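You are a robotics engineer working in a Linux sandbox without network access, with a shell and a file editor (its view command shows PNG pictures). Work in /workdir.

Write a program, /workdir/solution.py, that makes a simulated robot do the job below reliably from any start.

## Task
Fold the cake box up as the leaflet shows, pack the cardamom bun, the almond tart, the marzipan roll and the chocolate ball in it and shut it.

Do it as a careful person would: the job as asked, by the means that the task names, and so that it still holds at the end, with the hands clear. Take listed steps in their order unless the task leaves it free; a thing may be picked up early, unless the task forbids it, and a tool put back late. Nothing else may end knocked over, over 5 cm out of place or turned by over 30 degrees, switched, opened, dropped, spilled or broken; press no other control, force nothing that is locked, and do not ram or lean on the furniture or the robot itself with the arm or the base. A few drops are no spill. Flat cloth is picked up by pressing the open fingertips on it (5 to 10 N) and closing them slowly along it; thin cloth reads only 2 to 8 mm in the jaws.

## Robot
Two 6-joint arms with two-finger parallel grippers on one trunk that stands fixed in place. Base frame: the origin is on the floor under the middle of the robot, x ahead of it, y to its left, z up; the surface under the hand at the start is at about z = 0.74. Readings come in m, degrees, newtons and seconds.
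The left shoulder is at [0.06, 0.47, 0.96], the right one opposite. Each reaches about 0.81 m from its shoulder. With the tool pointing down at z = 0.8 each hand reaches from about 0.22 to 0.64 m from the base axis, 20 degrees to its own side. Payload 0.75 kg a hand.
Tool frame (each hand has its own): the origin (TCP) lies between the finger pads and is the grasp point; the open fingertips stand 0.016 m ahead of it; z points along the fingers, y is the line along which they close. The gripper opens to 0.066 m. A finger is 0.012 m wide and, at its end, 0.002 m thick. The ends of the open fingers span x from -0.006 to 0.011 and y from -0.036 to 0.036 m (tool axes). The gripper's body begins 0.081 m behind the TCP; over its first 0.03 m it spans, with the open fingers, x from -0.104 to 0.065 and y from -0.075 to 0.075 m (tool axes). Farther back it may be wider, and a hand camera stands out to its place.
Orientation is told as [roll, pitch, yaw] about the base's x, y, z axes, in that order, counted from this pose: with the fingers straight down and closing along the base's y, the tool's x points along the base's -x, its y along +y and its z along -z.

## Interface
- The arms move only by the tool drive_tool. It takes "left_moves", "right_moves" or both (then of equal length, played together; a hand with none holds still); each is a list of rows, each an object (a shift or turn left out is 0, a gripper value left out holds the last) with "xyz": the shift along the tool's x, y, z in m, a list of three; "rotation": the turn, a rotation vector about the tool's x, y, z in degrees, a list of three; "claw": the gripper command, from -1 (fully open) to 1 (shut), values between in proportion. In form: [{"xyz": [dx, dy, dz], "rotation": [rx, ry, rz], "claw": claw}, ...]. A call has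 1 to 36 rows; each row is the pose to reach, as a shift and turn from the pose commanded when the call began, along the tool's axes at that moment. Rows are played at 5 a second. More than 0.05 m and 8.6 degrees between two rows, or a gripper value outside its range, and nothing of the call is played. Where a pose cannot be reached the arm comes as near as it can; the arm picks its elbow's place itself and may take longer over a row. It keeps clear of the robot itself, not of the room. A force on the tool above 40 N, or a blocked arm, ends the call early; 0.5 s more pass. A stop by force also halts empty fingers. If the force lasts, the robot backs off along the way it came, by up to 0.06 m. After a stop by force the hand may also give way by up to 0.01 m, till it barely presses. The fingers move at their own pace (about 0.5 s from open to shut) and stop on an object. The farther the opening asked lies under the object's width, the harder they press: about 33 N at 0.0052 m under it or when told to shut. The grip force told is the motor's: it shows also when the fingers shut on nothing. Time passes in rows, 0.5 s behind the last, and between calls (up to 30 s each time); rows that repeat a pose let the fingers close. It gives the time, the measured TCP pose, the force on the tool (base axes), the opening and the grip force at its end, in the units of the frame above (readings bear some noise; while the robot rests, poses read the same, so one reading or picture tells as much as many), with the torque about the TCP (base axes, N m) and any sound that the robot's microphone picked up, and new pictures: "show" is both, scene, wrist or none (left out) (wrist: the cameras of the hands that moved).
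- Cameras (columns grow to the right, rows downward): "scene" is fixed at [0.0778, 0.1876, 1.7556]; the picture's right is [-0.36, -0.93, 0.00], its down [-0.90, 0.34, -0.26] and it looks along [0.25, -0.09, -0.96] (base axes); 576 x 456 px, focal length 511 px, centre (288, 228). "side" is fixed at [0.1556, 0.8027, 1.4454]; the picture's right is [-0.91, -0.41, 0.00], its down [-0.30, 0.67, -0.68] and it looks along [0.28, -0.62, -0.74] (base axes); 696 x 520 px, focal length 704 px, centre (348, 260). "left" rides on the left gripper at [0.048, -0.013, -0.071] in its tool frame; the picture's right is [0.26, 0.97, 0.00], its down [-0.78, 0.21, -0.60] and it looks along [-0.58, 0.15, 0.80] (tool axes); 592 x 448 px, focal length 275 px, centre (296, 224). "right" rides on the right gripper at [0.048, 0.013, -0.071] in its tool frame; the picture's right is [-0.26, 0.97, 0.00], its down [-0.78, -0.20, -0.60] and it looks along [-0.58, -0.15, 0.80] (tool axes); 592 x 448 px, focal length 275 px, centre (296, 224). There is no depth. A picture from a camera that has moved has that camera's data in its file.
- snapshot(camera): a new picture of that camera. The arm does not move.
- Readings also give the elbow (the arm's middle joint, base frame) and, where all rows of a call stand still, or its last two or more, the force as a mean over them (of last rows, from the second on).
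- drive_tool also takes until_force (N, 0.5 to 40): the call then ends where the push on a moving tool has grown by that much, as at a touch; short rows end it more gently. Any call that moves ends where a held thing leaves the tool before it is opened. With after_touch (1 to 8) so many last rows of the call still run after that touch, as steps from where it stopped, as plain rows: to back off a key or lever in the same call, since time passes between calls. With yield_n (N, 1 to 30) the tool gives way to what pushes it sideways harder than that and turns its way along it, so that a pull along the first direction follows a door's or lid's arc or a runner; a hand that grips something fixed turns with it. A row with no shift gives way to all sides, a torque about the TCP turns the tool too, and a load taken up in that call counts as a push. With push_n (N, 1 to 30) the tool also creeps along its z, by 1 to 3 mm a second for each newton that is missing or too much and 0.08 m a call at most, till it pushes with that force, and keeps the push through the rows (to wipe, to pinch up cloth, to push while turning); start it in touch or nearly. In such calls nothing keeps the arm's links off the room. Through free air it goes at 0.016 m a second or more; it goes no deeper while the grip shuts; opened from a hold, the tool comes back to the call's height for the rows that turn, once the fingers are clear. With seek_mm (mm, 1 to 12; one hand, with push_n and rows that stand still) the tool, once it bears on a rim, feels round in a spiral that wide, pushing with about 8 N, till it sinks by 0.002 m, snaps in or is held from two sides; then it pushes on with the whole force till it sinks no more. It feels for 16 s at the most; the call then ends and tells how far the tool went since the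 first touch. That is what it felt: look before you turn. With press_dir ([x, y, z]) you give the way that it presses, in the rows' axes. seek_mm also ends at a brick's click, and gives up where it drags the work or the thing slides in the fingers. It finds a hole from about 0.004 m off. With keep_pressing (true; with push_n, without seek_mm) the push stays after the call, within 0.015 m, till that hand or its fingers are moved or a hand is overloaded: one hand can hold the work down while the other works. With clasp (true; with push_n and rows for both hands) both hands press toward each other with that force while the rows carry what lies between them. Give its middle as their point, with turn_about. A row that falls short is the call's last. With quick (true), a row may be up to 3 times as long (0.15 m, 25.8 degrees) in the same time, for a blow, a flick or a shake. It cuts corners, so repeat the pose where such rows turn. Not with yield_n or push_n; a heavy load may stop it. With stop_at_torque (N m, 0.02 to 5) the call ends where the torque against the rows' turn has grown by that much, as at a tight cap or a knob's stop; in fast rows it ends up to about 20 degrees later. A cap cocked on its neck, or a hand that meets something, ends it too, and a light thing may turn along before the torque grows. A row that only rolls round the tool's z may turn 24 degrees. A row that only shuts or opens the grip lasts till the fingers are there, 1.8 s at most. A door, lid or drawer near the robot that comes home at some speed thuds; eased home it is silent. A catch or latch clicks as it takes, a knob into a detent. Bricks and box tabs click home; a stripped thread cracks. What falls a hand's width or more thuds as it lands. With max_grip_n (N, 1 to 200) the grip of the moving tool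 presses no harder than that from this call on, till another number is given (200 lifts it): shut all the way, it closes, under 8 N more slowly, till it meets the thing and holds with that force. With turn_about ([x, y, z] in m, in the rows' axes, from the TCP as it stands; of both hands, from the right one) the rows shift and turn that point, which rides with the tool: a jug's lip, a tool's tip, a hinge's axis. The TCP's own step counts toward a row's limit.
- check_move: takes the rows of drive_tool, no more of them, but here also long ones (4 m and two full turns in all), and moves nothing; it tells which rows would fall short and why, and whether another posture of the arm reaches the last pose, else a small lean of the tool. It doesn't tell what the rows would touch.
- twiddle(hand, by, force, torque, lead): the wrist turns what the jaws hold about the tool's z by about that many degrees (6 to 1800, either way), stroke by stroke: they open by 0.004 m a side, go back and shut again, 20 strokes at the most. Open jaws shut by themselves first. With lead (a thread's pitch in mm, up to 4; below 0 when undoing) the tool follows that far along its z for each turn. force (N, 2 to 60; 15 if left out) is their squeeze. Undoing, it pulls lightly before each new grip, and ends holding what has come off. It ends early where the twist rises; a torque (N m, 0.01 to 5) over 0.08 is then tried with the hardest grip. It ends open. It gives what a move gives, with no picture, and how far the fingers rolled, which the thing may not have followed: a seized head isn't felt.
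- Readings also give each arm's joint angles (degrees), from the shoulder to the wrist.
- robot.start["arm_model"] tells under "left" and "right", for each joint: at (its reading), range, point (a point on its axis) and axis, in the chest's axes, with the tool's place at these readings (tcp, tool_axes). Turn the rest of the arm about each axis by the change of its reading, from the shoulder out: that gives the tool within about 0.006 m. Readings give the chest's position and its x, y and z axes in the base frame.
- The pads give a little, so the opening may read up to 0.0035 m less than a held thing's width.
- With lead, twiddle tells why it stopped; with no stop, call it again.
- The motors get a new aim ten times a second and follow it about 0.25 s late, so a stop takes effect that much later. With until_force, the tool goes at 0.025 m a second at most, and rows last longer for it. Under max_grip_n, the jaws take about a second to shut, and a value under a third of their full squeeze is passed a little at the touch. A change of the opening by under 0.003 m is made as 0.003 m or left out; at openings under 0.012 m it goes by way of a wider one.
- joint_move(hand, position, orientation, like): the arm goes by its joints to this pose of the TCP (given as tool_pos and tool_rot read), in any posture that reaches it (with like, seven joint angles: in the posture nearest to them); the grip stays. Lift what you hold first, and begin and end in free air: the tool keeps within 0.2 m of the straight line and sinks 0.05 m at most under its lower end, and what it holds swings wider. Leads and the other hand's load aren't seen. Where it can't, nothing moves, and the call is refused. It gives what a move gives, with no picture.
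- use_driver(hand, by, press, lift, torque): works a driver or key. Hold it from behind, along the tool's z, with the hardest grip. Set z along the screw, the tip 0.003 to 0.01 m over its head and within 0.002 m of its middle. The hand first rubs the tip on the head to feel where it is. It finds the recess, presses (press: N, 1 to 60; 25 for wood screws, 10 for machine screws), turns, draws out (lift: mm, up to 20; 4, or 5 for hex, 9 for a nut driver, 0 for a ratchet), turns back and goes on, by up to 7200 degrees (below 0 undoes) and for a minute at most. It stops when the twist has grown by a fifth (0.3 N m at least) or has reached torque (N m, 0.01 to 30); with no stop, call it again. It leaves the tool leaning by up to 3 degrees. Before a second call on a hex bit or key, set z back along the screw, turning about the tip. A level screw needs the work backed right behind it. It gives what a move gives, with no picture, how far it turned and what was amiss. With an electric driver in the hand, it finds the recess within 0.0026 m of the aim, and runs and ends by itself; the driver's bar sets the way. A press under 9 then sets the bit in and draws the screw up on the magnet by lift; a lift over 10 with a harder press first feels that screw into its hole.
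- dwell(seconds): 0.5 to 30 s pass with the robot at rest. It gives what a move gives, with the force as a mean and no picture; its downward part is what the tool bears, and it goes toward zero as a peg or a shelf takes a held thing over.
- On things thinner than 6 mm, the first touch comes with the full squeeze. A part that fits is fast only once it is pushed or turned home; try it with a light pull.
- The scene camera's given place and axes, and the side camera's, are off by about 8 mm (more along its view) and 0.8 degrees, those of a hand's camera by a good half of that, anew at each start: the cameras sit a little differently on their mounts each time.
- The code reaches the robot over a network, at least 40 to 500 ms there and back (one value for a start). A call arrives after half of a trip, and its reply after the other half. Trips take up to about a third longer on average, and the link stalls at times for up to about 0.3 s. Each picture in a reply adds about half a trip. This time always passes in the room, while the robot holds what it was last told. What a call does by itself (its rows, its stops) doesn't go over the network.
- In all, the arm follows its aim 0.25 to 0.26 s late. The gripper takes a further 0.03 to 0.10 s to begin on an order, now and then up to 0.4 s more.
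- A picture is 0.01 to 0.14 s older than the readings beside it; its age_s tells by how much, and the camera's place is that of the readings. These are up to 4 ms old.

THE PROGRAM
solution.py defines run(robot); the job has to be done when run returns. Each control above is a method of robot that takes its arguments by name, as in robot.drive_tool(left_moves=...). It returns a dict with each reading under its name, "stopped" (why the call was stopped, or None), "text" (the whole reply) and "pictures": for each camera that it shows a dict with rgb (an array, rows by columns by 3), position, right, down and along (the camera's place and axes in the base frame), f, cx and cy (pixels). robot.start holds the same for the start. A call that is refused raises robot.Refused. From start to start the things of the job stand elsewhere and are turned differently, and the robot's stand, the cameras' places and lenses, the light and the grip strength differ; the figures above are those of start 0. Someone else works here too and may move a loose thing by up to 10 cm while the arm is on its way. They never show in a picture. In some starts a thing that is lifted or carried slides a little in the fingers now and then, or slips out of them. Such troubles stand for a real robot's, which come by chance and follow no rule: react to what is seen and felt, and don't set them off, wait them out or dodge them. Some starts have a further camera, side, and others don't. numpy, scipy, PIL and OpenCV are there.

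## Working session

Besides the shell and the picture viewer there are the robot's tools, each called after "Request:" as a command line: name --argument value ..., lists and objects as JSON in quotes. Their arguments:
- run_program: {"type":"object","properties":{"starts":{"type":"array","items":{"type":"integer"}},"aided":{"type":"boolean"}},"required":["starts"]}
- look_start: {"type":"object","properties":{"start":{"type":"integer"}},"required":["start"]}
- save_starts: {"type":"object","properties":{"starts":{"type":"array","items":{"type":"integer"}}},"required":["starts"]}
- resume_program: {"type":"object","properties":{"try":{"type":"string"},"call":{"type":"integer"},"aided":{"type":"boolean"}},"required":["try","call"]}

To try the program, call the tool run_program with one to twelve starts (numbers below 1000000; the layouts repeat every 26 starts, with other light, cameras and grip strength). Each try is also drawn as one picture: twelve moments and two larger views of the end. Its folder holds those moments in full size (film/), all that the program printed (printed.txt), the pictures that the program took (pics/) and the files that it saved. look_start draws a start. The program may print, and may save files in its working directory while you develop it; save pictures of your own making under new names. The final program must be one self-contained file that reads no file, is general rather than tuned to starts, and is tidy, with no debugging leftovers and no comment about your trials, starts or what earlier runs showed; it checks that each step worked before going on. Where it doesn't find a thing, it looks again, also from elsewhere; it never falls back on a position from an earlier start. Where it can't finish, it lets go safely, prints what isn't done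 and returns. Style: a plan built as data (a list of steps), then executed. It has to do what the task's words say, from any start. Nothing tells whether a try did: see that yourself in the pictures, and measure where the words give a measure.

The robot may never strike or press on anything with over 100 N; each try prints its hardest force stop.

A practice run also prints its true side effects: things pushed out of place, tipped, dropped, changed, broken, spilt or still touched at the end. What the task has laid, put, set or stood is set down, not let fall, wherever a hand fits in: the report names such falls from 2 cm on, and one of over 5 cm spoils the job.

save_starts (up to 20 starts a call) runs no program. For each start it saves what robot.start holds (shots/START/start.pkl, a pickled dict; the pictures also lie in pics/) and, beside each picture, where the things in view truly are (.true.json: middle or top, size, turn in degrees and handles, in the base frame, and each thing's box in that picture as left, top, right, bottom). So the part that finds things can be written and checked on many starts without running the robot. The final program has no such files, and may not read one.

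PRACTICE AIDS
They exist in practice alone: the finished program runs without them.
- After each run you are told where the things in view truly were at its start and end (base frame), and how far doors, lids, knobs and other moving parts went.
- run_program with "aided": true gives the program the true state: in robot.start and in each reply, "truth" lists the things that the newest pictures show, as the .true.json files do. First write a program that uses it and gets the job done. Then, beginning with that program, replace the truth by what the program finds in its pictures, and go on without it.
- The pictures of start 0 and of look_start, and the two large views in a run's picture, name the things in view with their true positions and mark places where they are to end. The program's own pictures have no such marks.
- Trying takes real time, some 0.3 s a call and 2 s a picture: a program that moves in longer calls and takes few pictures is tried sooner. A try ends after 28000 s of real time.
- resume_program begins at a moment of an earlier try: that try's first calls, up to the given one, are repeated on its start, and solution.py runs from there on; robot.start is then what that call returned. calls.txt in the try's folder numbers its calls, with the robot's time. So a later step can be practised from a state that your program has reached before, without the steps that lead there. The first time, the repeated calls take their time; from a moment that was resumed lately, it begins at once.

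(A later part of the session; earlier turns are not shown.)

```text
start 215: the program ran to its end; ended at 2626 s after 2155 calls; force stops 19, the hardest at 51 N; side effects: none; picture: runs/085_start215/film.png
truly, at the start (base frame, m): cake box middle [0.32, 0.179, 0.741], turned 23.0 degrees; cardamom bun middle [0.401, -0.116, 0.757], turned -122.0 degrees; cake box inside top [0.32, 0.181, 0.743], turned 23.0 degrees; almond tart middle [0.435, -0.236, 0.757], turned -38.0 degrees; marzipan roll middle [0.482, -0.163, 0.756], turned -27.0 degrees; chocolate ball middle [0.355, -0.185, 0.759], turned -122.0 degrees; cake tray middle [0.42, -0.175, 0.745], turned -122.0 degrees; cake box left front ear middle [0.251, 0.039, 0.741], turned to -0.0 degrees (shut 90.0, open 0.0); cake box left side middle [0.211, 0.133, 0.741], turned to -0.0 degrees (shut 90.0, open 0.0); cake box front wall middle [0.36, 0.084, 0.741], turned to -0.0 degrees (shut 90.0, open 0.0); cake box inner wall middle [0.383, 0.029, 0.741], turned to -0.0 degrees (shut 90.0, open 0.0); cake box wall top middle [0.372, 0.056, 0.741], turned to -0.0 degrees (shut 90.0, open 0.0); cake box left back ear middle [0.172, 0.228, 0.741], turned to 0.0 degrees (shut 90.0, open 0.0); cake box back wall middle [0.28, 0.274, 0.741], turned to -0.0 degrees (shut 90.0, open 0.0); cake box right front ear middle [0.469, 0.13, 0.741], turned to -0.0 degrees (shut 90.0, open 0.0); cake box right side middle [0.429, 0.225, 0.741], turned to -0.0 degrees (shut 90.0, open 0.0)
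truly, at the end (base frame, m): cake box middle [0.339, 0.118, 0.741], turned -7.0 degrees; cardamom bun middle [0.367, 0.15, 0.756], turned -81.0 degrees; cake box inside top [0.339, 0.12, 0.743], turned -7.0 degrees; almond tart middle [0.315, 0.105, 0.756], turned -107.0 degrees; marzipan roll middle [0.387, 0.097, 0.755], turned 58.0 degrees; chocolate ball middle [0.297, 0.164, 0.758], turned -117.0 degrees; cake box left back ear middle [0.286, 0.199, 0.768], turned to 90.1 degrees (shut 90.0, open 0.0); cake box back wall middle [0.348, 0.196, 0.768], turned to 87.8 degrees (shut 90.0, open 0.0); cake tray middle [0.423, -0.191, 0.745], turned -119.0 degrees; cake box right back ear middle [0.409, 0.184, 0.768], turned to 89.9 degrees (shut 90.0, open 0.0); cake box lid middle [0.34, 0.125, 0.792], turned to 94.4 degrees (shut 90.0, open 0.0); cake box left lid wing middle [0.253, 0.133, 0.771], turned to 90.0 degrees (shut 90.0, open 0.0); cake box left side middle [0.248, 0.129, 0.768], turned to 89.7 degrees (shut 90.0, open 0.0); cake box right lid wing middle [0.424, 0.113, 0.771], turned to 94.7 degrees (shut 90.0, open 0.0); cake box right side middle [0.43, 0.108, 0.768], turned to 89.8 degrees (shut 90.0, open 0.0); cake box wall top middle [0.33, 0.046, 0.795], turned to 84.3 degrees (shut 90.0, open 0.0)
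truly, parts that move: cake box left front ear turns from 90 (shut) to 0 (open) degrees: -0 at the start, -27.9 to 150.5 on the way, 89.6 at the end; cake box left side turns from 90 (shut) to 0 (open) degrees: -0 at the start, -0 to 146.9 on the way, 89.7 at the end; cake box front wall turns from 90 (shut) to 0 (open) degrees: -0 at the start, -0.3 to 90.5 on the way, 89.6 at the end; cake box inner wall turns from 90 (shut) to 0 (open) degrees: -0 at the start, -0 to 109.4 on the way, 96.1 at the end; cake box wall top turns from 90 (shut) to 0 (open) degrees: -0 at the start, -0.1 to 97.9 on the way, 84.3 at the end; cake box left back ear turns from 90 (shut) to 0 (open) degrees: 0 at the start, -27.9 to 164.3 on the way, 90.1 at the end; cake box back wall turns from 90 (shut) to 0 (open) degrees: -0 at the start, -0.6 to 90.9 on the way, 87.8 at the end; cake box right front ear turns from 90 (shut) to 0 (open) degrees: -0 at the start, -45.9 to 148.8 on the way, 89.6 at the end
The box is folded, packed and shut.

start 217: the program ran to its end; ended at 2908 s after 2785 calls; force stops 19, the hardest at 62 N; side effects: none; picture: runs/085_start217/film.png
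truly, at the start (base frame, m): cake box middle [0.248, 0.113, 0.741], turned 30.0 degrees; cardamom bun middle [0.299, -0.331, 0.757], turned 22.0 degrees; cake box inside top [0.247, 0.114, 0.743], turned 30.0 degrees; almond tart middle [0.341, -0.214, 0.757], turned 106.0 degrees; marzipan roll middle [0.26, -0.246, 0.756], turned 117.0 degrees; chocolate ball middle [0.377, -0.302, 0.759], turned 22.0 degrees; cake box wall top middle [0.314, -0.003, 0.741], turned to -0.0 degrees (shut 90.0, open 0.0); cake box inner wall middle [0.329, -0.028, 0.741], turned to -0.0 degrees (shut 90.0, open 0.0); cake box front wall middle [0.299, 0.023, 0.741], turned to -0.0 degrees (shut 90.0, open 0.0); cake box right front ear middle [0.402, 0.083, 0.741], turned to -0.0 degrees (shut 90.0, open 0.0); cake box leaflet middle [0.59, 0.03, 0.873], turned -93.0 degrees; cake box right side middle [0.351, 0.172, 0.741], turned to -0.0 degrees (shut 90.0, open 0.0); cake box left front ear middle [0.197, -0.035, 0.741], turned to -0.0 degrees (shut 90.0, open 0.0); cake tray middle [0.318, -0.272, 0.745], turned 22.0 degrees; cake box left side middle [0.146, 0.054, 0.741], turned to 0.0 degrees (shut 90.0, open 0.0); cake box back wall middle [0.197, 0.203, 0.741], turned to -0.0 degrees (shut 90.0, open 0.0)
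truly, at the end (base frame, m): cake box middle [0.342, 0.116, 0.741], turned -6.0 degrees; cardamom bun middle [0.368, 0.147, 0.756], turned 136.0 degrees; cake box inside top [0.342, 0.118, 0.743], turned -6.0 degrees; almond tart middle [0.318, 0.103, 0.756], turned 80.0 degrees; marzipan roll middle [0.389, 0.095, 0.755], turned 59.0 degrees; chocolate ball middle [0.3, 0.163, 0.758], turned 26.0 degrees; cake tray middle [0.318, -0.272, 0.745], turned 22.0 degrees; cake box back wall middle [0.35, 0.193, 0.768], turned to 88.7 degrees (shut 90.0, open 0.0); cake box right back ear middle [0.411, 0.181, 0.768], turned to 94.1 degrees (shut 90.0, open 0.0); cake box lid middle [0.343, 0.122, 0.791], turned to 93.8 degrees (shut 90.0, open 0.0); cake box left lid wing middle [0.255, 0.128, 0.771], turned to 88.1 degrees (shut 90.0, open 0.0); cake box left side middle [0.251, 0.125, 0.768], turned to 89.7 degrees (shut 90.0, open 0.0); cake box right lid wing middle [0.428, 0.112, 0.771], turned to 93.3 degrees (shut 90.0, open 0.0); cake box right side middle [0.433, 0.107, 0.768], turned to 89.8 degrees (shut 90.0, open 0.0); cake box wall top middle [0.335, 0.043, 0.795], turned to 84.6 degrees (shut 90.0, open 0.0); cake box left front ear middle [0.273, 0.049, 0.768], turned to 89.6 degrees (shut 90.0, open 0.0)
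truly, parts that move: cake box wall top turns from 90 (shut) to 0 (open) degrees: -0 at the start, -0.1 to 97.2 on the way, 84.6 at the end; cake box inner wall turns from 90 (shut) to 0 (open) degrees: -0 at the start, -0.2 to 108.6 on the way, 95.8 at the end; cake box front wall turns from 90 (shut) to 0 (open) degrees: -0 at the start, -0.1 to 91.1 on the way, 89.5 at the end; cake box right front ear turns from 90 (shut) to 0 (open) degrees: -0 at the start, -39.9 to 141.1 on the way, 89.6 at the end; cake box right side turns from 90 (shut) to 0 (open) degrees: -0 at the start, -0 to 149.8 on the way, 89.8 at the end; cake box left front ear turns from 90 (shut) to 0 (open) degrees: -0 at the start, -24.4 to 148 on the way, 89.6 at the end; cake box left side turns from 90 (shut) to 0 (open) degrees: 0 at the start, 0 to 144.8 on the way, 89.7 at the end; cake box back wall turns from 90 (shut) to 0 (open) degrees: -0 at the start, -1.2 to 91 on the way, 88.7 at the end
The box is folded, packed and shut.

start 219: the program ran to its end; ended at 2289 s after 1907 calls; force stops 23, the hardest at 54 N; side effects: none; picture: runs/085_start219/film.png
truly, at the start (base frame, m): cake box middle [0.337, 0.249, 0.741], turned -27.0 degrees; cardamom bun middle [0.488, -0.108, 0.757], turned -142.0 degrees; cake box inside top [0.337, 0.251, 0.743], turned -27.0 degrees; almond tart middle [0.48, -0.232, 0.757], turned -58.0 degrees; marzipan roll middle [0.548, -0.179, 0.756], turned -47.0 degrees; chocolate ball middle [0.421, -0.157, 0.759], turned -142.0 degrees; cake box front wall middle [0.29, 0.157, 0.741], turned to -0.0 degrees (shut 90.0, open 0.0); cake box wall top middle [0.276, 0.13, 0.741], turned to -0.0 degrees (shut 90.0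, open 0.0); cake box inner wall middle [0.263, 0.104, 0.741], turned to -0.0 degrees (shut 90.0, open 0.0); cake box right front ear middle [0.396, 0.104, 0.741], turned to -0.0 degrees (shut 90.0, open 0.0); cake box right side middle [0.442, 0.196, 0.741], turned to -0.0 degrees (shut 90.0, open 0.0); cake box left front ear middle [0.185, 0.211, 0.741], turned to -0.0 degrees (shut 90.0, open 0.0); cake box left side middle [0.231, 0.302, 0.741], turned to -0.0 degrees (shut 90.0, open 0.0); cake tray middle [0.486, -0.17, 0.745], turned -142.0 degrees; cake box back wall middle [0.383, 0.341, 0.741], turned to -0.0 degrees (shut 90.0, open 0.0); cake box right back ear middle [0.488, 0.287, 0.741], turned to 0.0 degrees (shut 90.0, open 0.0)
truly, at the end (base frame, m): cake box middle [0.346, 0.12, 0.741], turned -5.0 degrees; cardamom bun middle [0.37, 0.151, 0.756], turned -132.0 degrees; cake box inside top [0.346, 0.122, 0.743], turned -5.0 degrees; almond tart middle [0.32, 0.103, 0.756], turned -104.0 degrees; marzipan roll middle [0.396, 0.101, 0.755], turned 58.0 degrees; chocolate ball middle [0.299, 0.166, 0.758], turned -137.0 degrees; cake box left back ear middle [0.29, 0.197, 0.768], turned to 93.1 degrees (shut 90.0, open 0.0); cake box back wall middle [0.352, 0.197, 0.768], turned to 88.2 degrees (shut 90.0, open 0.0); cake box right back ear middle [0.414, 0.186, 0.768], turned to 93.4 degrees (shut 90.0, open 0.0); cake tray middle [0.486, -0.17, 0.745], turned -142.0 degrees; cake box lid middle [0.346, 0.127, 0.792], turned to 94.1 degrees (shut 90.0, open 0.0); cake box left lid wing middle [0.26, 0.132, 0.771], turned to 91.3 degrees (shut 90.0, open 0.0); cake box left side middle [0.254, 0.128, 0.768], turned to 89.8 degrees (shut 90.0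, open 0.0); cake box right lid wing middle [0.432, 0.117, 0.771], turned to 93.0 degrees (shut 90.0, open 0.0); cake box right side middle [0.437, 0.112, 0.768], turned to 89.8 degrees (shut 90.0, open 0.0); cake box wall top middle [0.339, 0.047, 0.795], turned to 81.7 degrees (shut 90.0, open 0.0)
truly, parts that move: cake box front wall turns from 90 (shut) to 0 (open) degrees: -0 at the start, -0.1 to 91.2 on the way, 89.6 at the end; cake box wall top turns from 90 (shut) to 0 (open) degrees: -0 at the start, -0.2 to 96.5 on the way, 81.7 at the end; cake box inner wall turns from 90 (shut) to 0 (open) degrees: -0 at the start, -0 to 108.5 on the way, 98.7 at the end; cake box right front ear turns from 90 (shut) to 0 (open) degrees: -0 at the start, -31.1 to 143.2 on the way, 89.6 at the end; cake box right side turns from 90 (shut) to 0 (open) degrees: -0 at the start, -0 to 147.6 on the way, 89.8 at the end; cake box left front ear turns from 90 (shut) to 0 (open) degrees: -0 at the start, -23.7 to 149.6 on the way, 89.6 at the end; cake box left side turns from 90 (shut) to 0 (open) degrees: -0 at the start, -0 to 144.8 on the way, 89.8 at the end; cake box back wall turns from 90 (shut) to 0 (open) degrees: -0 at the start, -0.9 to 91 on the way, 88.2 at the end
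The box is folded, packed and shut.

start 223: the program ran to its end; ended at 2530 s after 2248 calls; force stops 16, the hardest at 59 N; side effects: none; picture: runs/085_start223/film.png
truly, at the start (base frame, m): cake box middle [0.307, 0.123, 0.741], turned -18.0 degrees; cardamom bun middle [0.392, -0.297, 0.757], turned -5.0 degrees; cake box inside top [0.308, 0.124, 0.743], turned -18.0 degrees; almond tart middle [0.483, -0.213, 0.757], turned 79.0 degrees; marzipan roll middle [0.397, -0.204, 0.756], turned 90.0 degrees; chocolate ball middle [0.474, -0.308, 0.759], turned -5.0 degrees; cake tray middle [0.436, -0.254, 0.745], turned -5.0 degrees; cake box right side middle [0.42, 0.087, 0.741], turned to -0.0 degrees (shut 90.0, open 0.0); cake box front wall middle [0.276, 0.024, 0.741], turned to -0.0 degrees (shut 90.0, open 0.0); cake box right front ear middle [0.389, -0.011, 0.741], turned to -0.0 degrees (shut 90.0, open 0.0); cake box wall top middle [0.267, -0.004, 0.741], turned to -0.0 degrees (shut 90.0, open 0.0); cake box inner wall middle [0.258, -0.032, 0.741], turned to -0.0 degrees (shut 90.0, open 0.0); cake box back wall middle [0.338, 0.221, 0.741], turned to -0.0 degrees (shut 90.0, open 0.0); cake box right back ear middle [0.451, 0.185, 0.741], turned to 0.0 degrees (shut 90.0, open 0.0); cake box left side middle [0.195, 0.158, 0.741], turned to -0.0 degrees (shut 90.0, open 0.0); cake box left front ear middle [0.164, 0.061, 0.741], turned to -0.0 degrees (shut 90.0, open 0.0)
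truly, at the end (base frame, m): cake box middle [0.336, 0.12, 0.741], turned -5.0 degrees; cardamom bun middle [0.36, 0.153, 0.756], turned 81.0 degrees; cake box inside top [0.336, 0.122, 0.743], turned -5.0 degrees; almond tart middle [0.313, 0.108, 0.756], turned 77.0 degrees; marzipan roll middle [0.385, 0.099, 0.755], turned 59.0 degrees; chocolate ball middle [0.295, 0.167, 0.758], turned 30.0 degrees; cake tray middle [0.436, -0.254, 0.745], turned -5.0 degrees; cake box left back ear middle [0.281, 0.199, 0.768], turned to 89.5 degrees (shut 90.0, open 0.0); cake box back wall middle [0.343, 0.198, 0.768], turned to 87.8 degrees (shut 90.0, open 0.0); cake box right back ear middle [0.404, 0.188, 0.768], turned to 89.5 degrees (shut 90.0, open 0.0); cake box lid middle [0.337, 0.127, 0.791], turned to 94.7 degrees (shut 90.0, open 0.0); cake box left lid wing middle [0.25, 0.132, 0.771], turned to 90.3 degrees (shut 90.0, open 0.0); cake box left side middle [0.245, 0.128, 0.768], turned to 89.8 degrees (shut 90.0, open 0.0); cake box right lid wing middle [0.423, 0.117, 0.771], turned to 89.8 degrees (shut 90.0, open 0.0); cake box right side middle [0.427, 0.112, 0.768], turned to 90.1 degrees (shut 90.0, open 0.0); cake box wall top middle [0.33, 0.047, 0.795], turned to 84.0 degrees (shut 90.0, open 0.0)
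truly, parts that move: cake box right side turns from 90 (shut) to 0 (open) degrees: -0 at the start, -0 to 151.1 on the way, 90.1 at the end; cake box front wall turns from 90 (shut) to 0 (open) degrees: -0 at the start, -0.1 to 93.9 on the way, 89.6 at the end; cake box right front ear turns from 90 (shut) to 0 (open) degrees: -0 at the start, -44.6 to 144 on the way, 89.6 at the end; cake box wall top turns from 90 (shut) to 0 (open) degrees: -0 at the start, -0.1 to 97.7 on the way, 84 at the end; cake box inner wall turns from 90 (shut) to 0 (open) degrees: -0 at the start, -0 to 109.2 on the way, 96.4 at the end; cake box back wall turns from 90 (shut) to 0 (open) degrees: -0 at the start, -0.6 to 90.9 on the way, 87.8 at the end; cake box right back ear turns from 90 (shut) to 0 (open) degrees: 0 at the start, -44.5 to 168.1 on the way, 89.5 at the end; cake box left side turns from 90 (shut) to 0 (open) degrees: -0 at the start, -0 to 152.9 on the way, 89.8 at the end
The box is folded, packed and shut.

start 224: the program ran to its end; ended at 2441 s after 1920 calls; force stops 9, the hardest at 43 N; side effects: none; picture: runs/085_start224/film.png
truly, at the start (base frame, m): cake box middle [0.407, 0.261, 0.741], turned 13.0 degrees; cardamom bun middle [0.448, -0.194, 0.757], turned 28.0 degrees; cake box inside top [0.406, 0.263, 0.743], turned 13.0 degrees; almond tart middle [0.478, -0.074, 0.757], turned 112.0 degrees; marzipan roll middle [0.401, -0.113, 0.756], turned 123.0 degrees; chocolate ball middle [0.523, -0.158, 0.759], turned 28.0 degrees; cake box front wall middle [0.429, 0.161, 0.741], turned to -0.0 degrees (shut 90.0, open 0.0); cake box wall top middle [0.436, 0.131, 0.741], turned to -0.0 degrees (shut 90.0, open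 0.0); cake tray middle [0.461, -0.134, 0.745], turned 28.0 degrees; cake box left front ear middle [0.314, 0.135, 0.741], turned to -0.0 degrees (shut 90.0, open 0.0); cake box inner wall middle [0.442, 0.103, 0.741], turned to -0.0 degrees (shut 90.0, open 0.0); cake box left side middle [0.291, 0.235, 0.741], turned to 0.0 degrees (shut 90.0, open 0.0); cake box right front ear middle [0.544, 0.187, 0.741], turned to -0.0 degrees (shut 90.0, open 0.0); cake box right side middle [0.522, 0.287, 0.741], turned to -0.0 degrees (shut 90.0, open 0.0); cake box back wall middle [0.384, 0.362, 0.741], turned to -0.0 degrees (shut 90.0, open 0.0); cake box left back ear middle [0.269, 0.335, 0.741], turned to 0.0 degrees (shut 90.0, open 0.0)
truly, at the end (base frame, m): cake box middle [0.343, 0.11, 0.741], turned -5.0 degrees; cardamom bun middle [0.369, 0.142, 0.756], turned 66.0 degrees; cake box inside top [0.343, 0.112, 0.743], turned -5.0 degrees; almond tart middle [0.318, 0.099, 0.756], turned 80.0 degrees; marzipan roll middle [0.391, 0.089, 0.755], turned 60.0 degrees; chocolate ball middle [0.302, 0.153, 0.758], turned 41.0 degrees; cake box left back ear middle [0.287, 0.189, 0.768], turned to 89.5 degrees (shut 90.0, open 0.0); cake box back wall middle [0.35, 0.187, 0.768], turned to 87.8 degrees (shut 90.0, open 0.0); cake box right back ear middle [0.411, 0.178, 0.768], turned to 89.5 degrees (shut 90.0, open 0.0); cake box lid middle [0.344, 0.117, 0.792], turned to 94.5 degrees (shut 90.0, open 0.0); cake tray middle [0.462, -0.136, 0.745], turned 27.0 degrees; cake box left lid wing middle [0.258, 0.122, 0.771], turned to 93.7 degrees (shut 90.0, open 0.0); cake box left side middle [0.252, 0.118, 0.768], turned to 89.9 degrees (shut 90.0, open 0.0);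 cake box right lid wing middle [0.43, 0.107, 0.771], turned to 91.3 degrees (shut 90.0, open 0.0); cake box right side middle [0.434, 0.102, 0.768], turned to 90.0 degrees (shut 90.0, open 0.0); cake box wall top middle [0.336, 0.037, 0.795], turned to 84.4 degrees (shut 90.0, open 0.0)
truly, parts that move: cake box front wall turns from 90 (shut) to 0 (open) degrees: -0 at the start, -0.1 to 90.8 on the way, 89.6 at the end; cake box wall top turns from 90 (shut) to 0 (open) degrees: -0 at the start, -0.1 to 97.8 on the way, 84.4 at the end; cake box left front ear turns from 90 (shut) to 0 (open) degrees: -0 at the start, -47.8 to 150.1 on the way, 89.6 at the end; cake box inner wall turns from 90 (shut) to 0 (open) degrees: -0 at the start, -0 to 109.1 on the way, 96 at the end; cake box left side turns from 90 (shut) to 0 (open) degrees: 0 at the start, 0 to 151.7 on the way, 89.9 at the end; cake box right front ear turns from 90 (shut) to 0 (open) degrees: -0 at the start, -29.5 to 146.6 on the way, 89.6 at the end; cake box right side turns from 90 (shut) to 0 (open) degrees: -0 at the start, -0 to 147.3 on the way, 90 at the end; cake box back wall turns from 90 (shut) to 0 (open) degrees: -0 at the start, -1.3 to 90.9 on the way, 87.8 at the end
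The box is folded, packed and shut.

start 225: the program ran to its end; ended at 1886 s after 1972 calls; force stops 15, the hardest at 57 N; side effects: none; picture: runs/085_start225/film.png
truly, at the start (base frame, m): cake box middle [0.457, 0.19, 0.741], turned -19.0 degrees; cardamom bun middle [0.461, -0.105, 0.757], turned 176.0 degrees; cake box inside top [0.458, 0.191, 0.743], turned -19.0 degrees; almond tart middle [0.372, -0.191, 0.757], turned -100.0 degrees; marzipan roll middle [0.458, -0.198, 0.756], turned -89.0 degrees; chocolate ball middle [0.378, -0.097, 0.759], turned 176.0 degrees; cake box left front ear middle [0.312, 0.132, 0.741], turned to -0.0 degrees (shut 90.0, open 0.0); cake box left side middle [0.346, 0.228, 0.741], turned to -0.0 degrees (shut 90.0, open 0.0); cake box front wall middle [0.424, 0.092, 0.741], turned to -0.0 degrees (shut 90.0, open 0.0); cake box wall top middle [0.414, 0.064, 0.741], turned to -0.0 degrees (shut 90.0, open 0.0); cake box inner wall middle [0.404, 0.036, 0.741], turned to -0.0 degrees (shut 90.0, open 0.0); cake tray middle [0.418, -0.149, 0.745], turned 176.0 degrees; cake box left back ear middle [0.379, 0.325, 0.741], turned to 0.0 degrees (shut 90.0, open 0.0); cake box back wall middle [0.491, 0.287, 0.741], turned to -0.0 degrees (shut 90.0, open 0.0); cake box right front ear middle [0.535, 0.054, 0.741], turned to -0.0 degrees (shut 90.0, open 0.0); cake box right side middle [0.569, 0.151, 0.741], turned to -0.0 degrees (shut 90.0, open 0.0)
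truly, at the end (base frame, m): cake box middle [0.339, 0.103, 0.741], turned -5.0 degrees; cardamom bun middle [0.366, 0.132, 0.756], turned -171.0 degrees; cake box inside top [0.34, 0.105, 0.743], turned -5.0 degrees; almond tart middle [0.316, 0.089, 0.756], turned -99.0 degrees; marzipan roll middle [0.389, 0.084, 0.755], turned -120.0 degrees; chocolate ball middle [0.296, 0.149, 0.758], turned -176.0 degrees; cake box left back ear middle [0.284, 0.18, 0.768], turned to 93.4 degrees (shut 90.0, open 0.0); cake box back wall middle [0.347, 0.18, 0.768], turned to 88.2 degrees (shut 90.0, open 0.0); cake tray middle [0.421, -0.157, 0.745], turned 178.0 degrees; cake box right back ear middle [0.408, 0.168, 0.768], turned to 93.6 degrees (shut 90.0, open 0.0); cake box lid middle [0.34, 0.11, 0.792], turned to 94.2 degrees (shut 90.0, open 0.0); cake box left lid wing middle [0.254, 0.115, 0.771], turned to 91.0 degrees (shut 90.0, open 0.0); cake box left side middle [0.248, 0.111, 0.768], turned to 89.8 degrees (shut 90.0, open 0.0); cake box right lid wing middle [0.425, 0.099, 0.771], turned to 94.3 degrees (shut 90.0, open 0.0); cake box right side middle [0.431, 0.094, 0.768], turned to 89.8 degrees (shut 90.0, open 0.0); cake box wall top middle [0.333, 0.03, 0.795], turned to 83.2 degrees (shut 90.0, open 0.0)
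truly, parts that move: cake box left front ear turns from 90 (shut) to 0 (open) degrees: -0 at the start, -8.5 to 149.1 on the way, 89.6 at the end; cake box left side turns from 90 (shut) to 0 (open) degrees: -0 at the start, -0 to 138.8 on the way, 89.8 at the end; cake box front wall turns from 90 (shut) to 0 (open) degrees: -0 at the start, -0.1 to 90.9 on the way, 89.6 at the end; cake box wall top turns from 90 (shut) to 0 (open) degrees: -0 at the start, -0.1 to 97.1 on the way, 83.2 at the end; cake box inner wall turns from 90 (shut) to 0 (open) degrees: -0 at the start, -0.1 to 109 on the way, 97.2 at the end; cake box left back ear turns from 90 (shut) to 0 (open) degrees: 0 at the start, -8.5 to 167 on the way, 93.4 at the end; cake box back wall turns from 90 (shut) to 0 (open) degrees: -0 at the start, -1.3 to 91 on the way, 88.2 at the end; cake box right front ear turns from 90 (shut) to 0 (open) degrees: -0 at the start, -39.2 to 142.8 on the way, 89.6 at the end
The box is folded, packed and shut.

start 227: the program ran to its end; ended at 1629 s after 1712 calls; force stops 17, the hardest at 46 N; side effects: none; picture: runs/085_start227/film.png
truly, at the start (base frame, m): cake box middle [0.314, 0.13, 0.741], turned -5.0 degrees; cardamom bun middle [0.374, -0.297, 0.757], turned 47.0 degrees; cake box inside top [0.314, 0.132, 0.743], turned -5.0 degrees; almond tart middle [0.364, -0.173, 0.757], turned 131.0 degrees; marzipan roll middle [0.304, -0.236, 0.756], turned 142.0 degrees; chocolate ball middle [0.433, -0.238, 0.759], turned 47.0 degrees; cake box front wall middle [0.305, 0.027, 0.741], turned to -0.0 degrees (shut 90.0, open 0.0); cake box wall top middle [0.303, -0.002, 0.741], turned to -0.0 degrees (shut 90.0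, open 0.0); cake box right front ear middle [0.423, 0.018, 0.741], turned to -0.0 degrees (shut 90.0, open 0.0); cake box inner wall middle [0.3, -0.032, 0.741], turned to -0.0 degrees (shut 90.0, open 0.0); cake box right side middle [0.432, 0.12, 0.741], turned to -0.0 degrees (shut 90.0, open 0.0); cake box left front ear middle [0.188, 0.038, 0.741], turned to -0.0 degrees (shut 90.0, open 0.0); cake tray middle [0.367, -0.235, 0.745], turned 47.0 degrees; cake box left side middle [0.196, 0.14, 0.741], turned to -0.0 degrees (shut 90.0, open 0.0); cake box back wall middle [0.323, 0.233, 0.741], turned to -0.0 degrees (shut 90.0, open 0.0); cake box right back ear middle [0.44, 0.223, 0.741], turned to 0.0 degrees (shut 90.0, open 0.0)
truly, at the end (base frame, m): cake box middle [0.347, 0.109, 0.741], turned -7.0 degrees; cardamom bun middle [0.374, 0.142, 0.756], turned 147.0 degrees; almond tart middle [0.322, 0.092, 0.756], turned 80.0 degrees; marzipan roll middle [0.396, 0.086, 0.755], turned 58.0 degrees; chocolate ball middle [0.305, 0.16, 0.758], turned 65.0 degrees; cake tray middle [0.367, -0.235, 0.745], turned 47.0 degrees; cake box left back ear middle [0.293, 0.188, 0.768], turned to 91.4 degrees (shut 90.0, open 0.0); cake box back wall middle [0.355, 0.186, 0.768], turned to 87.9 degrees (shut 90.0, open 0.0); cake box right back ear middle [0.417, 0.173, 0.768], turned to 91.5 degrees (shut 90.0, open 0.0); cake box lid middle [0.347, 0.115, 0.792], turned to 94.3 degrees (shut 90.0, open 0.0); cake box left lid wing middle [0.262, 0.123, 0.771], turned to 92.6 degrees (shut 90.0, open 0.0); cake box left side middle [0.256, 0.119, 0.768], turned to 89.8 degrees (shut 90.0, open 0.0); cake box right lid wing middle [0.433, 0.103, 0.771], turned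 to 90.8 degrees (shut 90.0, open 0.0); cake box right side middle [0.437, 0.098, 0.768], turned to 90.1 degrees (shut 90.0, open 0.0); cake box wall top middle [0.338, 0.036, 0.795], turned to 84.6 degrees (shut 90.0, open 0.0); cake box left front ear middle [0.276, 0.043, 0.768], turned to 89.6 degrees (shut 90.0, open 0.0)
truly, parts that move: cake box front wall turns from 90 (shut) to 0 (open) degrees: -0 at the start, -0.1 to 90.7 on the way, 89.5 at the end; cake box wall top turns from 90 (shut) to 0 (open) degrees: -0 at the start, -0.1 to 97.8 on the way, 84.6 at the end; cake box right front ear turns from 90 (shut) to 0 (open) degrees: -0 at the start, -27.9 to 146.9 on the way, 89.6 at the end; cake box inner wall turns from 90 (shut) to 0 (open) degrees: -0 at the start, -0 to 109 on the way, 95.8 at the end; cake box right side turns from 90 (shut) to 0 (open) degrees: -0 at the start, -0 to 146.8 on the way, 90.1 at the end; cake box left front ear turns from 90 (shut) to 0 (open) degrees: -0 at the start, -44.5 to 151.5 on the way, 89.6 at the end; cake box left side turns from 90 (shut) to 0 (open) degrees: -0 at the start, -0 to 150.8 on the way, 89.8 at the end; cake box back wall turns from 90 (shut) to 0 (open) degrees: -0 at the start, -1.4 to 90.9 on the way, 87.9 at the end
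The box is folded, packed and shut.

start 230: the program ran to its end; ended at 2892 s after 2480 calls; force stops 19, the hardest at 58 N; side effects: none; picture: runs/085_start230/film.png
truly, at the start (base frame, m): cake box middle [0.378, 0.155, 0.741], turned 2.0 degrees; cardamom bun middle [0.369, -0.141, 0.757], turned -163.0 degrees; cake box inside top [0.378, 0.157, 0.743], turned 2.0 degrees; almond tart middle [0.316, -0.253, 0.757], turned -79.0 degrees; marzipan roll middle [0.399, -0.229, 0.756], turned -68.0 degrees; chocolate ball middle [0.289, -0.162, 0.759], turned -163.0 degrees; cake box front wall middle [0.381, 0.052, 0.741], turned to -0.0 degrees (shut 90.0, open 0.0); cake box wall top middle [0.382, 0.022, 0.741], turned to -0.0 degrees (shut 90.0, open 0.0); cake box left front ear middle [0.263, 0.049, 0.741], turned to -0.0 degrees (shut 90.0, open 0.0); cake tray middle [0.344, -0.197, 0.745], turned -163.0 degrees; cake box left side middle [0.26, 0.151, 0.741], turned to -0.0 degrees (shut 90.0, open 0.0); cake box inner wall middle [0.383, -0.008, 0.741], turned to -0.0 degrees (shut 90.0, open 0.0); cake box right front ear middle [0.499, 0.056, 0.741], turned to -0.0 degrees (shut 90.0, open 0.0); cake box right side middle [0.496, 0.159, 0.741], turned to -0.0 degrees (shut 90.0, open 0.0); cake box back wall middle [0.375, 0.258, 0.741], turned to -0.0 degrees (shut 90.0, open 0.0); cake box left back ear middle [0.257, 0.254, 0.741], turned to 0.0 degrees (shut 90.0, open 0.0)
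truly, at the end (base frame, m): cake box middle [0.338, 0.098, 0.741], turned -5.0 degrees; cardamom bun middle [0.36, 0.131, 0.756], turned -170.0 degrees; cake box inside top [0.338, 0.099, 0.743], turned -5.0 degrees; almond tart middle [0.31, 0.084, 0.756], turned -100.0 degrees; marzipan roll middle [0.383, 0.079, 0.755], turned -120.0 degrees; chocolate ball middle [0.29, 0.14, 0.758], turned -171.0 degrees; cake tray middle [0.344, -0.197, 0.745], turned -163.0 degrees; cake box left back ear middle [0.282, 0.174, 0.768], turned to 93.6 degrees (shut 90.0, open 0.0); cake box back wall middle [0.345, 0.175, 0.768], turned to 88.2 degrees (shut 90.0, open 0.0); cake box right back ear middle [0.407, 0.163, 0.768], turned to 93.5 degrees (shut 90.0, open 0.0); cake box lid middle [0.339, 0.104, 0.791], turned to 94.4 degrees (shut 90.0, open 0.0); cake box left lid wing middle [0.252, 0.11, 0.771], turned to 91.8 degrees (shut 90.0, open 0.0); cake box left side middle [0.247, 0.106, 0.768], turned to 89.9 degrees (shut 90.0, open 0.0); cake box right lid wing middle [0.424, 0.094, 0.771], turned to 92.7 degrees (shut 90.0, open 0.0); cake box right side middle [0.429, 0.089, 0.768], turned to 89.9 degrees (shut 90.0, open 0.0); cake box wall top middle [0.332, 0.024, 0.795], turned to 88.3 degrees (shut 90.0, open 0.0)
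truly, parts that move: cake box front wall turns from 90 (shut) to 0 (open) degrees: -0 at the start, -0.1 to 91 on the way, 89.5 at the end; cake box wall top turns from 90 (shut) to 0 (open) degrees: -0 at the start, -0.7 to 97.3 on the way, 88.3 at the end; cake box left front ear turns from 90 (shut) to 0 (open) degrees: -0 at the start, -15 to 150.3 on the way, 89.6 at the end; cake box left side turns from 90 (shut) to 0 (open) degrees: -0 at the start, -0 to 141.9 on the way, 89.9 at the end; cake box inner wall turns from 90 (shut) to 0 (open) degrees: -0 at the start, -0.3 to 109.2 on the way, 90.9 at the end; cake box right front ear turns from 90 (shut) to 0 (open) degrees: -0 at the start, -51.6 to 140.9 on the way, 89.6 at the end; cake box right side turns from 90 (shut) to 0 (open) degrees: -0 at the start, -0 to 152.9 on the way, 89.9 at the end; cake box back wall turns from 90 (shut) to 0 (open) degrees: -0 at the start, -1.3 to 90.9 on the way, 88.2 at the end
The box is folded, packed and shut.

start 231: the program ran to its end; ended at 499 s after 530 calls; force stops 0; side effects: none; picture: runs/085_start231/film.png
truly, at the start (base frame, m): cake box middle [0.448, 0.181, 0.741], turned 2.0 degrees; cardamom bun middle [0.414, -0.101, 0.757], turned 160.0 degrees; cake box inside top [0.448, 0.183, 0.743], turned 2.0 degrees; almond tart middle [0.305, -0.16, 0.757], turned -116.0 degrees; marzipan roll middle [0.386, -0.19, 0.756], turned -105.0 degrees; chocolate ball middle [0.337, -0.07, 0.759], turned 160.0 degrees; cake box left side middle [0.33, 0.177, 0.741], turned to -0.0 degrees (shut 90.0, open 0.0); cake box left back ear middle [0.326, 0.28, 0.741], turned to 0.0 degrees (shut 90.0, open 0.0); cake box back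 wall middle [0.444, 0.284, 0.741], turned to -0.0 degrees (shut 90.0, open 0.0); cake box left front ear middle [0.333, 0.075, 0.741], turned to -0.0 degrees (shut 90.0, open 0.0); cake box front wall middle [0.451, 0.078, 0.741], turned to -0.0 degrees (shut 90.0, open 0.0); cake box wall top middle [0.452, 0.048, 0.741], turned to -0.0 degrees (shut 90.0, open 0.0); cake tray middle [0.361, -0.132, 0.745], turned 160.0 degrees; cake box left lid wing middle [0.334, 0.382, 0.741], turned to 0.0 degrees (shut 90.0, open 0.0); cake box lid middle [0.441, 0.382, 0.741], turned to 0.0 degrees (shut 90.0, open 0.0); cake box right side middle [0.566, 0.185, 0.741], turned to -0.0 degrees (shut 90.0, open 0.0)
truly, at the end (base frame, m): cake box middle [0.368, 0.185, 0.742], turned 4.0 degrees; cardamom bun middle [0.412, -0.105, 0.757], turned 163.0 degrees; cake box inside top [0.368, 0.187, 0.743], turned 4.0 degrees; almond tart middle [0.305, -0.167, 0.757], turned -114.0 degrees; marzipan roll middle [0.387, -0.194, 0.756], turned -102.0 degrees; chocolate ball middle [0.333, -0.077, 0.759], turned 162.0 degrees; cake box lid middle [0.355, 0.386, 0.741], turned to 0.0 degrees (shut 90.0, open 0.0); cake box left lid wing middle [0.248, 0.382, 0.742], turned to 0.1 degrees (shut 90.0, open 0.0); cake box lid flap middle [0.349, 0.479, 0.742], turned to 0.1 degrees (shut 90.0, open 0.0); cake box right lid wing middle [0.446, 0.395, 0.761], turned to 76.1 degrees (shut 90.0, open 0.0); cake box back wall middle [0.361, 0.288, 0.742], turned to -0.0 degrees (shut 90.0, open 0.0); cake box left back ear middle [0.244, 0.28, 0.742], turned to 0.1 degrees (shut 90.0, open 0.0); cake box right back ear middle [0.46, 0.294, 0.767], turned to 0.0 degrees (shut 90.0, open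 0.0); cake tray middle [0.359, -0.137, 0.745], turned 163.0 degrees; cake box left side middle [0.25, 0.177, 0.742], turned to 0.0 degrees (shut 90.0, open 0.0); cake box right side middle [0.467, 0.191, 0.767], turned to 73.4 degrees (shut 90.0, open 0.0)
truly, parts that move: cake box left side turns from 90 (shut) to 0 (open) degrees: -0 at the start, -0 to 0.1 on the way, 0 at the end; cake box left back ear turns from 90 (shut) to 0 (open) degrees: 0 at the start, 0 to 0.1 on the way, 0.1 at the end; cake box back wall turns from 90 (shut) to 0 (open) degrees: -0 at the start, -0.2 to -0 on the way, -0 at the end; cake box left front ear turns from 90 (shut) to 0 (open) degrees: -0 at the start, -0 to 0.6 on the way, 0.5 at the end; cake box front wall turns from 90 (shut) to 0 (open) degrees: -0 at the start, -0 to 0.6 on the way, 0 at the end; cake box wall top turns from 90 (shut) to 0 (open) degrees: -0 at the start, -0.1 to 0.1 on the way, 0 at the end; cake box left lid wing turns from 90 (shut) to 0 (open) degrees: 0 at the start, 0 to 0.1 on the way, 0.1 at the end; cake box lid turns from 90 (shut) to 0 (open) degrees: 0 at the start, 0 to 0.1 on the way, 0 at the end
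Could not fold the right wing up: the left hand would fall short.
Not done: fold the right wing up; fold the flap up; fold the left side up; fold the left wing up; fold the inner wall up; fold the left side up; turn the left back ear in; turn the left front ear in; fold the right side up; turn the right back ear in; turn the right front ear in; lift the front wall; roll the inner wall over and click it home; set the back ears square; raise the back wall and lid; pack the cardamom bun; pack the almond tart; pack the marzipan roll; pack the chocolate ball; shut the lid
```

```bash
cd /workdir; ls runs/085_start213 runs/085_start231; head -5 runs/085_start231/calls.txt | cut -c1-300; tail -70 runs/085_start231/calls.txt | cut -c1-220
```

```text
runs/085_start213:
calls.txt
film
film.png
pics
printed.txt
solution.py

runs/085_start231:
calls.txt
film
film.png
pics
printed.txt
solution.py
1 0.2 s check_move
2 2.8 s drive_tool
3 3.0 s check_move
4 6.0 s drive_tool
5 6.1 s snapshot
461 436.4 s drive_tool
462 436.5 s snapshot
463 436.8 s check_move
464 438.2 s drive_tool
465 438.4 s check_move
466 439.6 s drive_tool
467 439.7 s check_move
468 440.8 s drive_tool
469 440.9 s check_move
470 443.3 s drive_tool
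471 443.5 s check_move
472 445.3 s drive_tool
473 445.4 s check_move
474 447.0 s drive_tool
475 447.1 s check_move
476 448.5 s drive_tool
477 448.6 s check_move
478 450.0 s drive_tool
479 450.2 s check_move
480 452.0 s drive_tool
481 452.1 s check_move
482 453.3 s drive_tool
483 453.5 s check_move
484 455.3 s drive_tool
485 455.4 s check_move
486 458.0 s drive_tool
487 458.1 s check_move
488 460.0 s drive_tool
489 460.1 s snapshot
490 460.3 s check_move
491 463.2 s drive_tool
492 463.3 s snapshot
493 463.5 s snapshot
494 463.9 s check_move
495 467.9 s drive_tool
496 468.1 s snapshot
497 468.3 s check_move
498 470.1 s drive_tool
499 470.3 s check_move
500 471.9 s drive_tool
501 472.0 s check_move
502 473.3 s drive_tool
503 473.4 s check_move
504 475.8 s drive_tool
505 475.9 s check_move
506 478.6 s drive_tool
507 478.7 s snapshot
508 478.9 s snapshot
509 479.2 s check_move
510 482.9 s drive_tool
511 483.0 s snapshot
512 483.3 s check_move
513 484.7 s drive_tool
514 484.8 s check_move
515 486.1 s drive_tool
516 486.2 s check_move
517 487.2 s drive_tool
518 487.4 s check_move
519 488.4 s drive_tool
520 488.5 s check_move
521 489.5 s drive_tool
522 489.7 s check_move
523 489.8 s check_move
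524 492.4 s drive_tool
525 492.6 s check_move
526 495.0 s drive_tool
527 495.1 s snapshot
528 495.3 s snapshot
529 495.6 s check_move
530 499.3 s drive_tool
```

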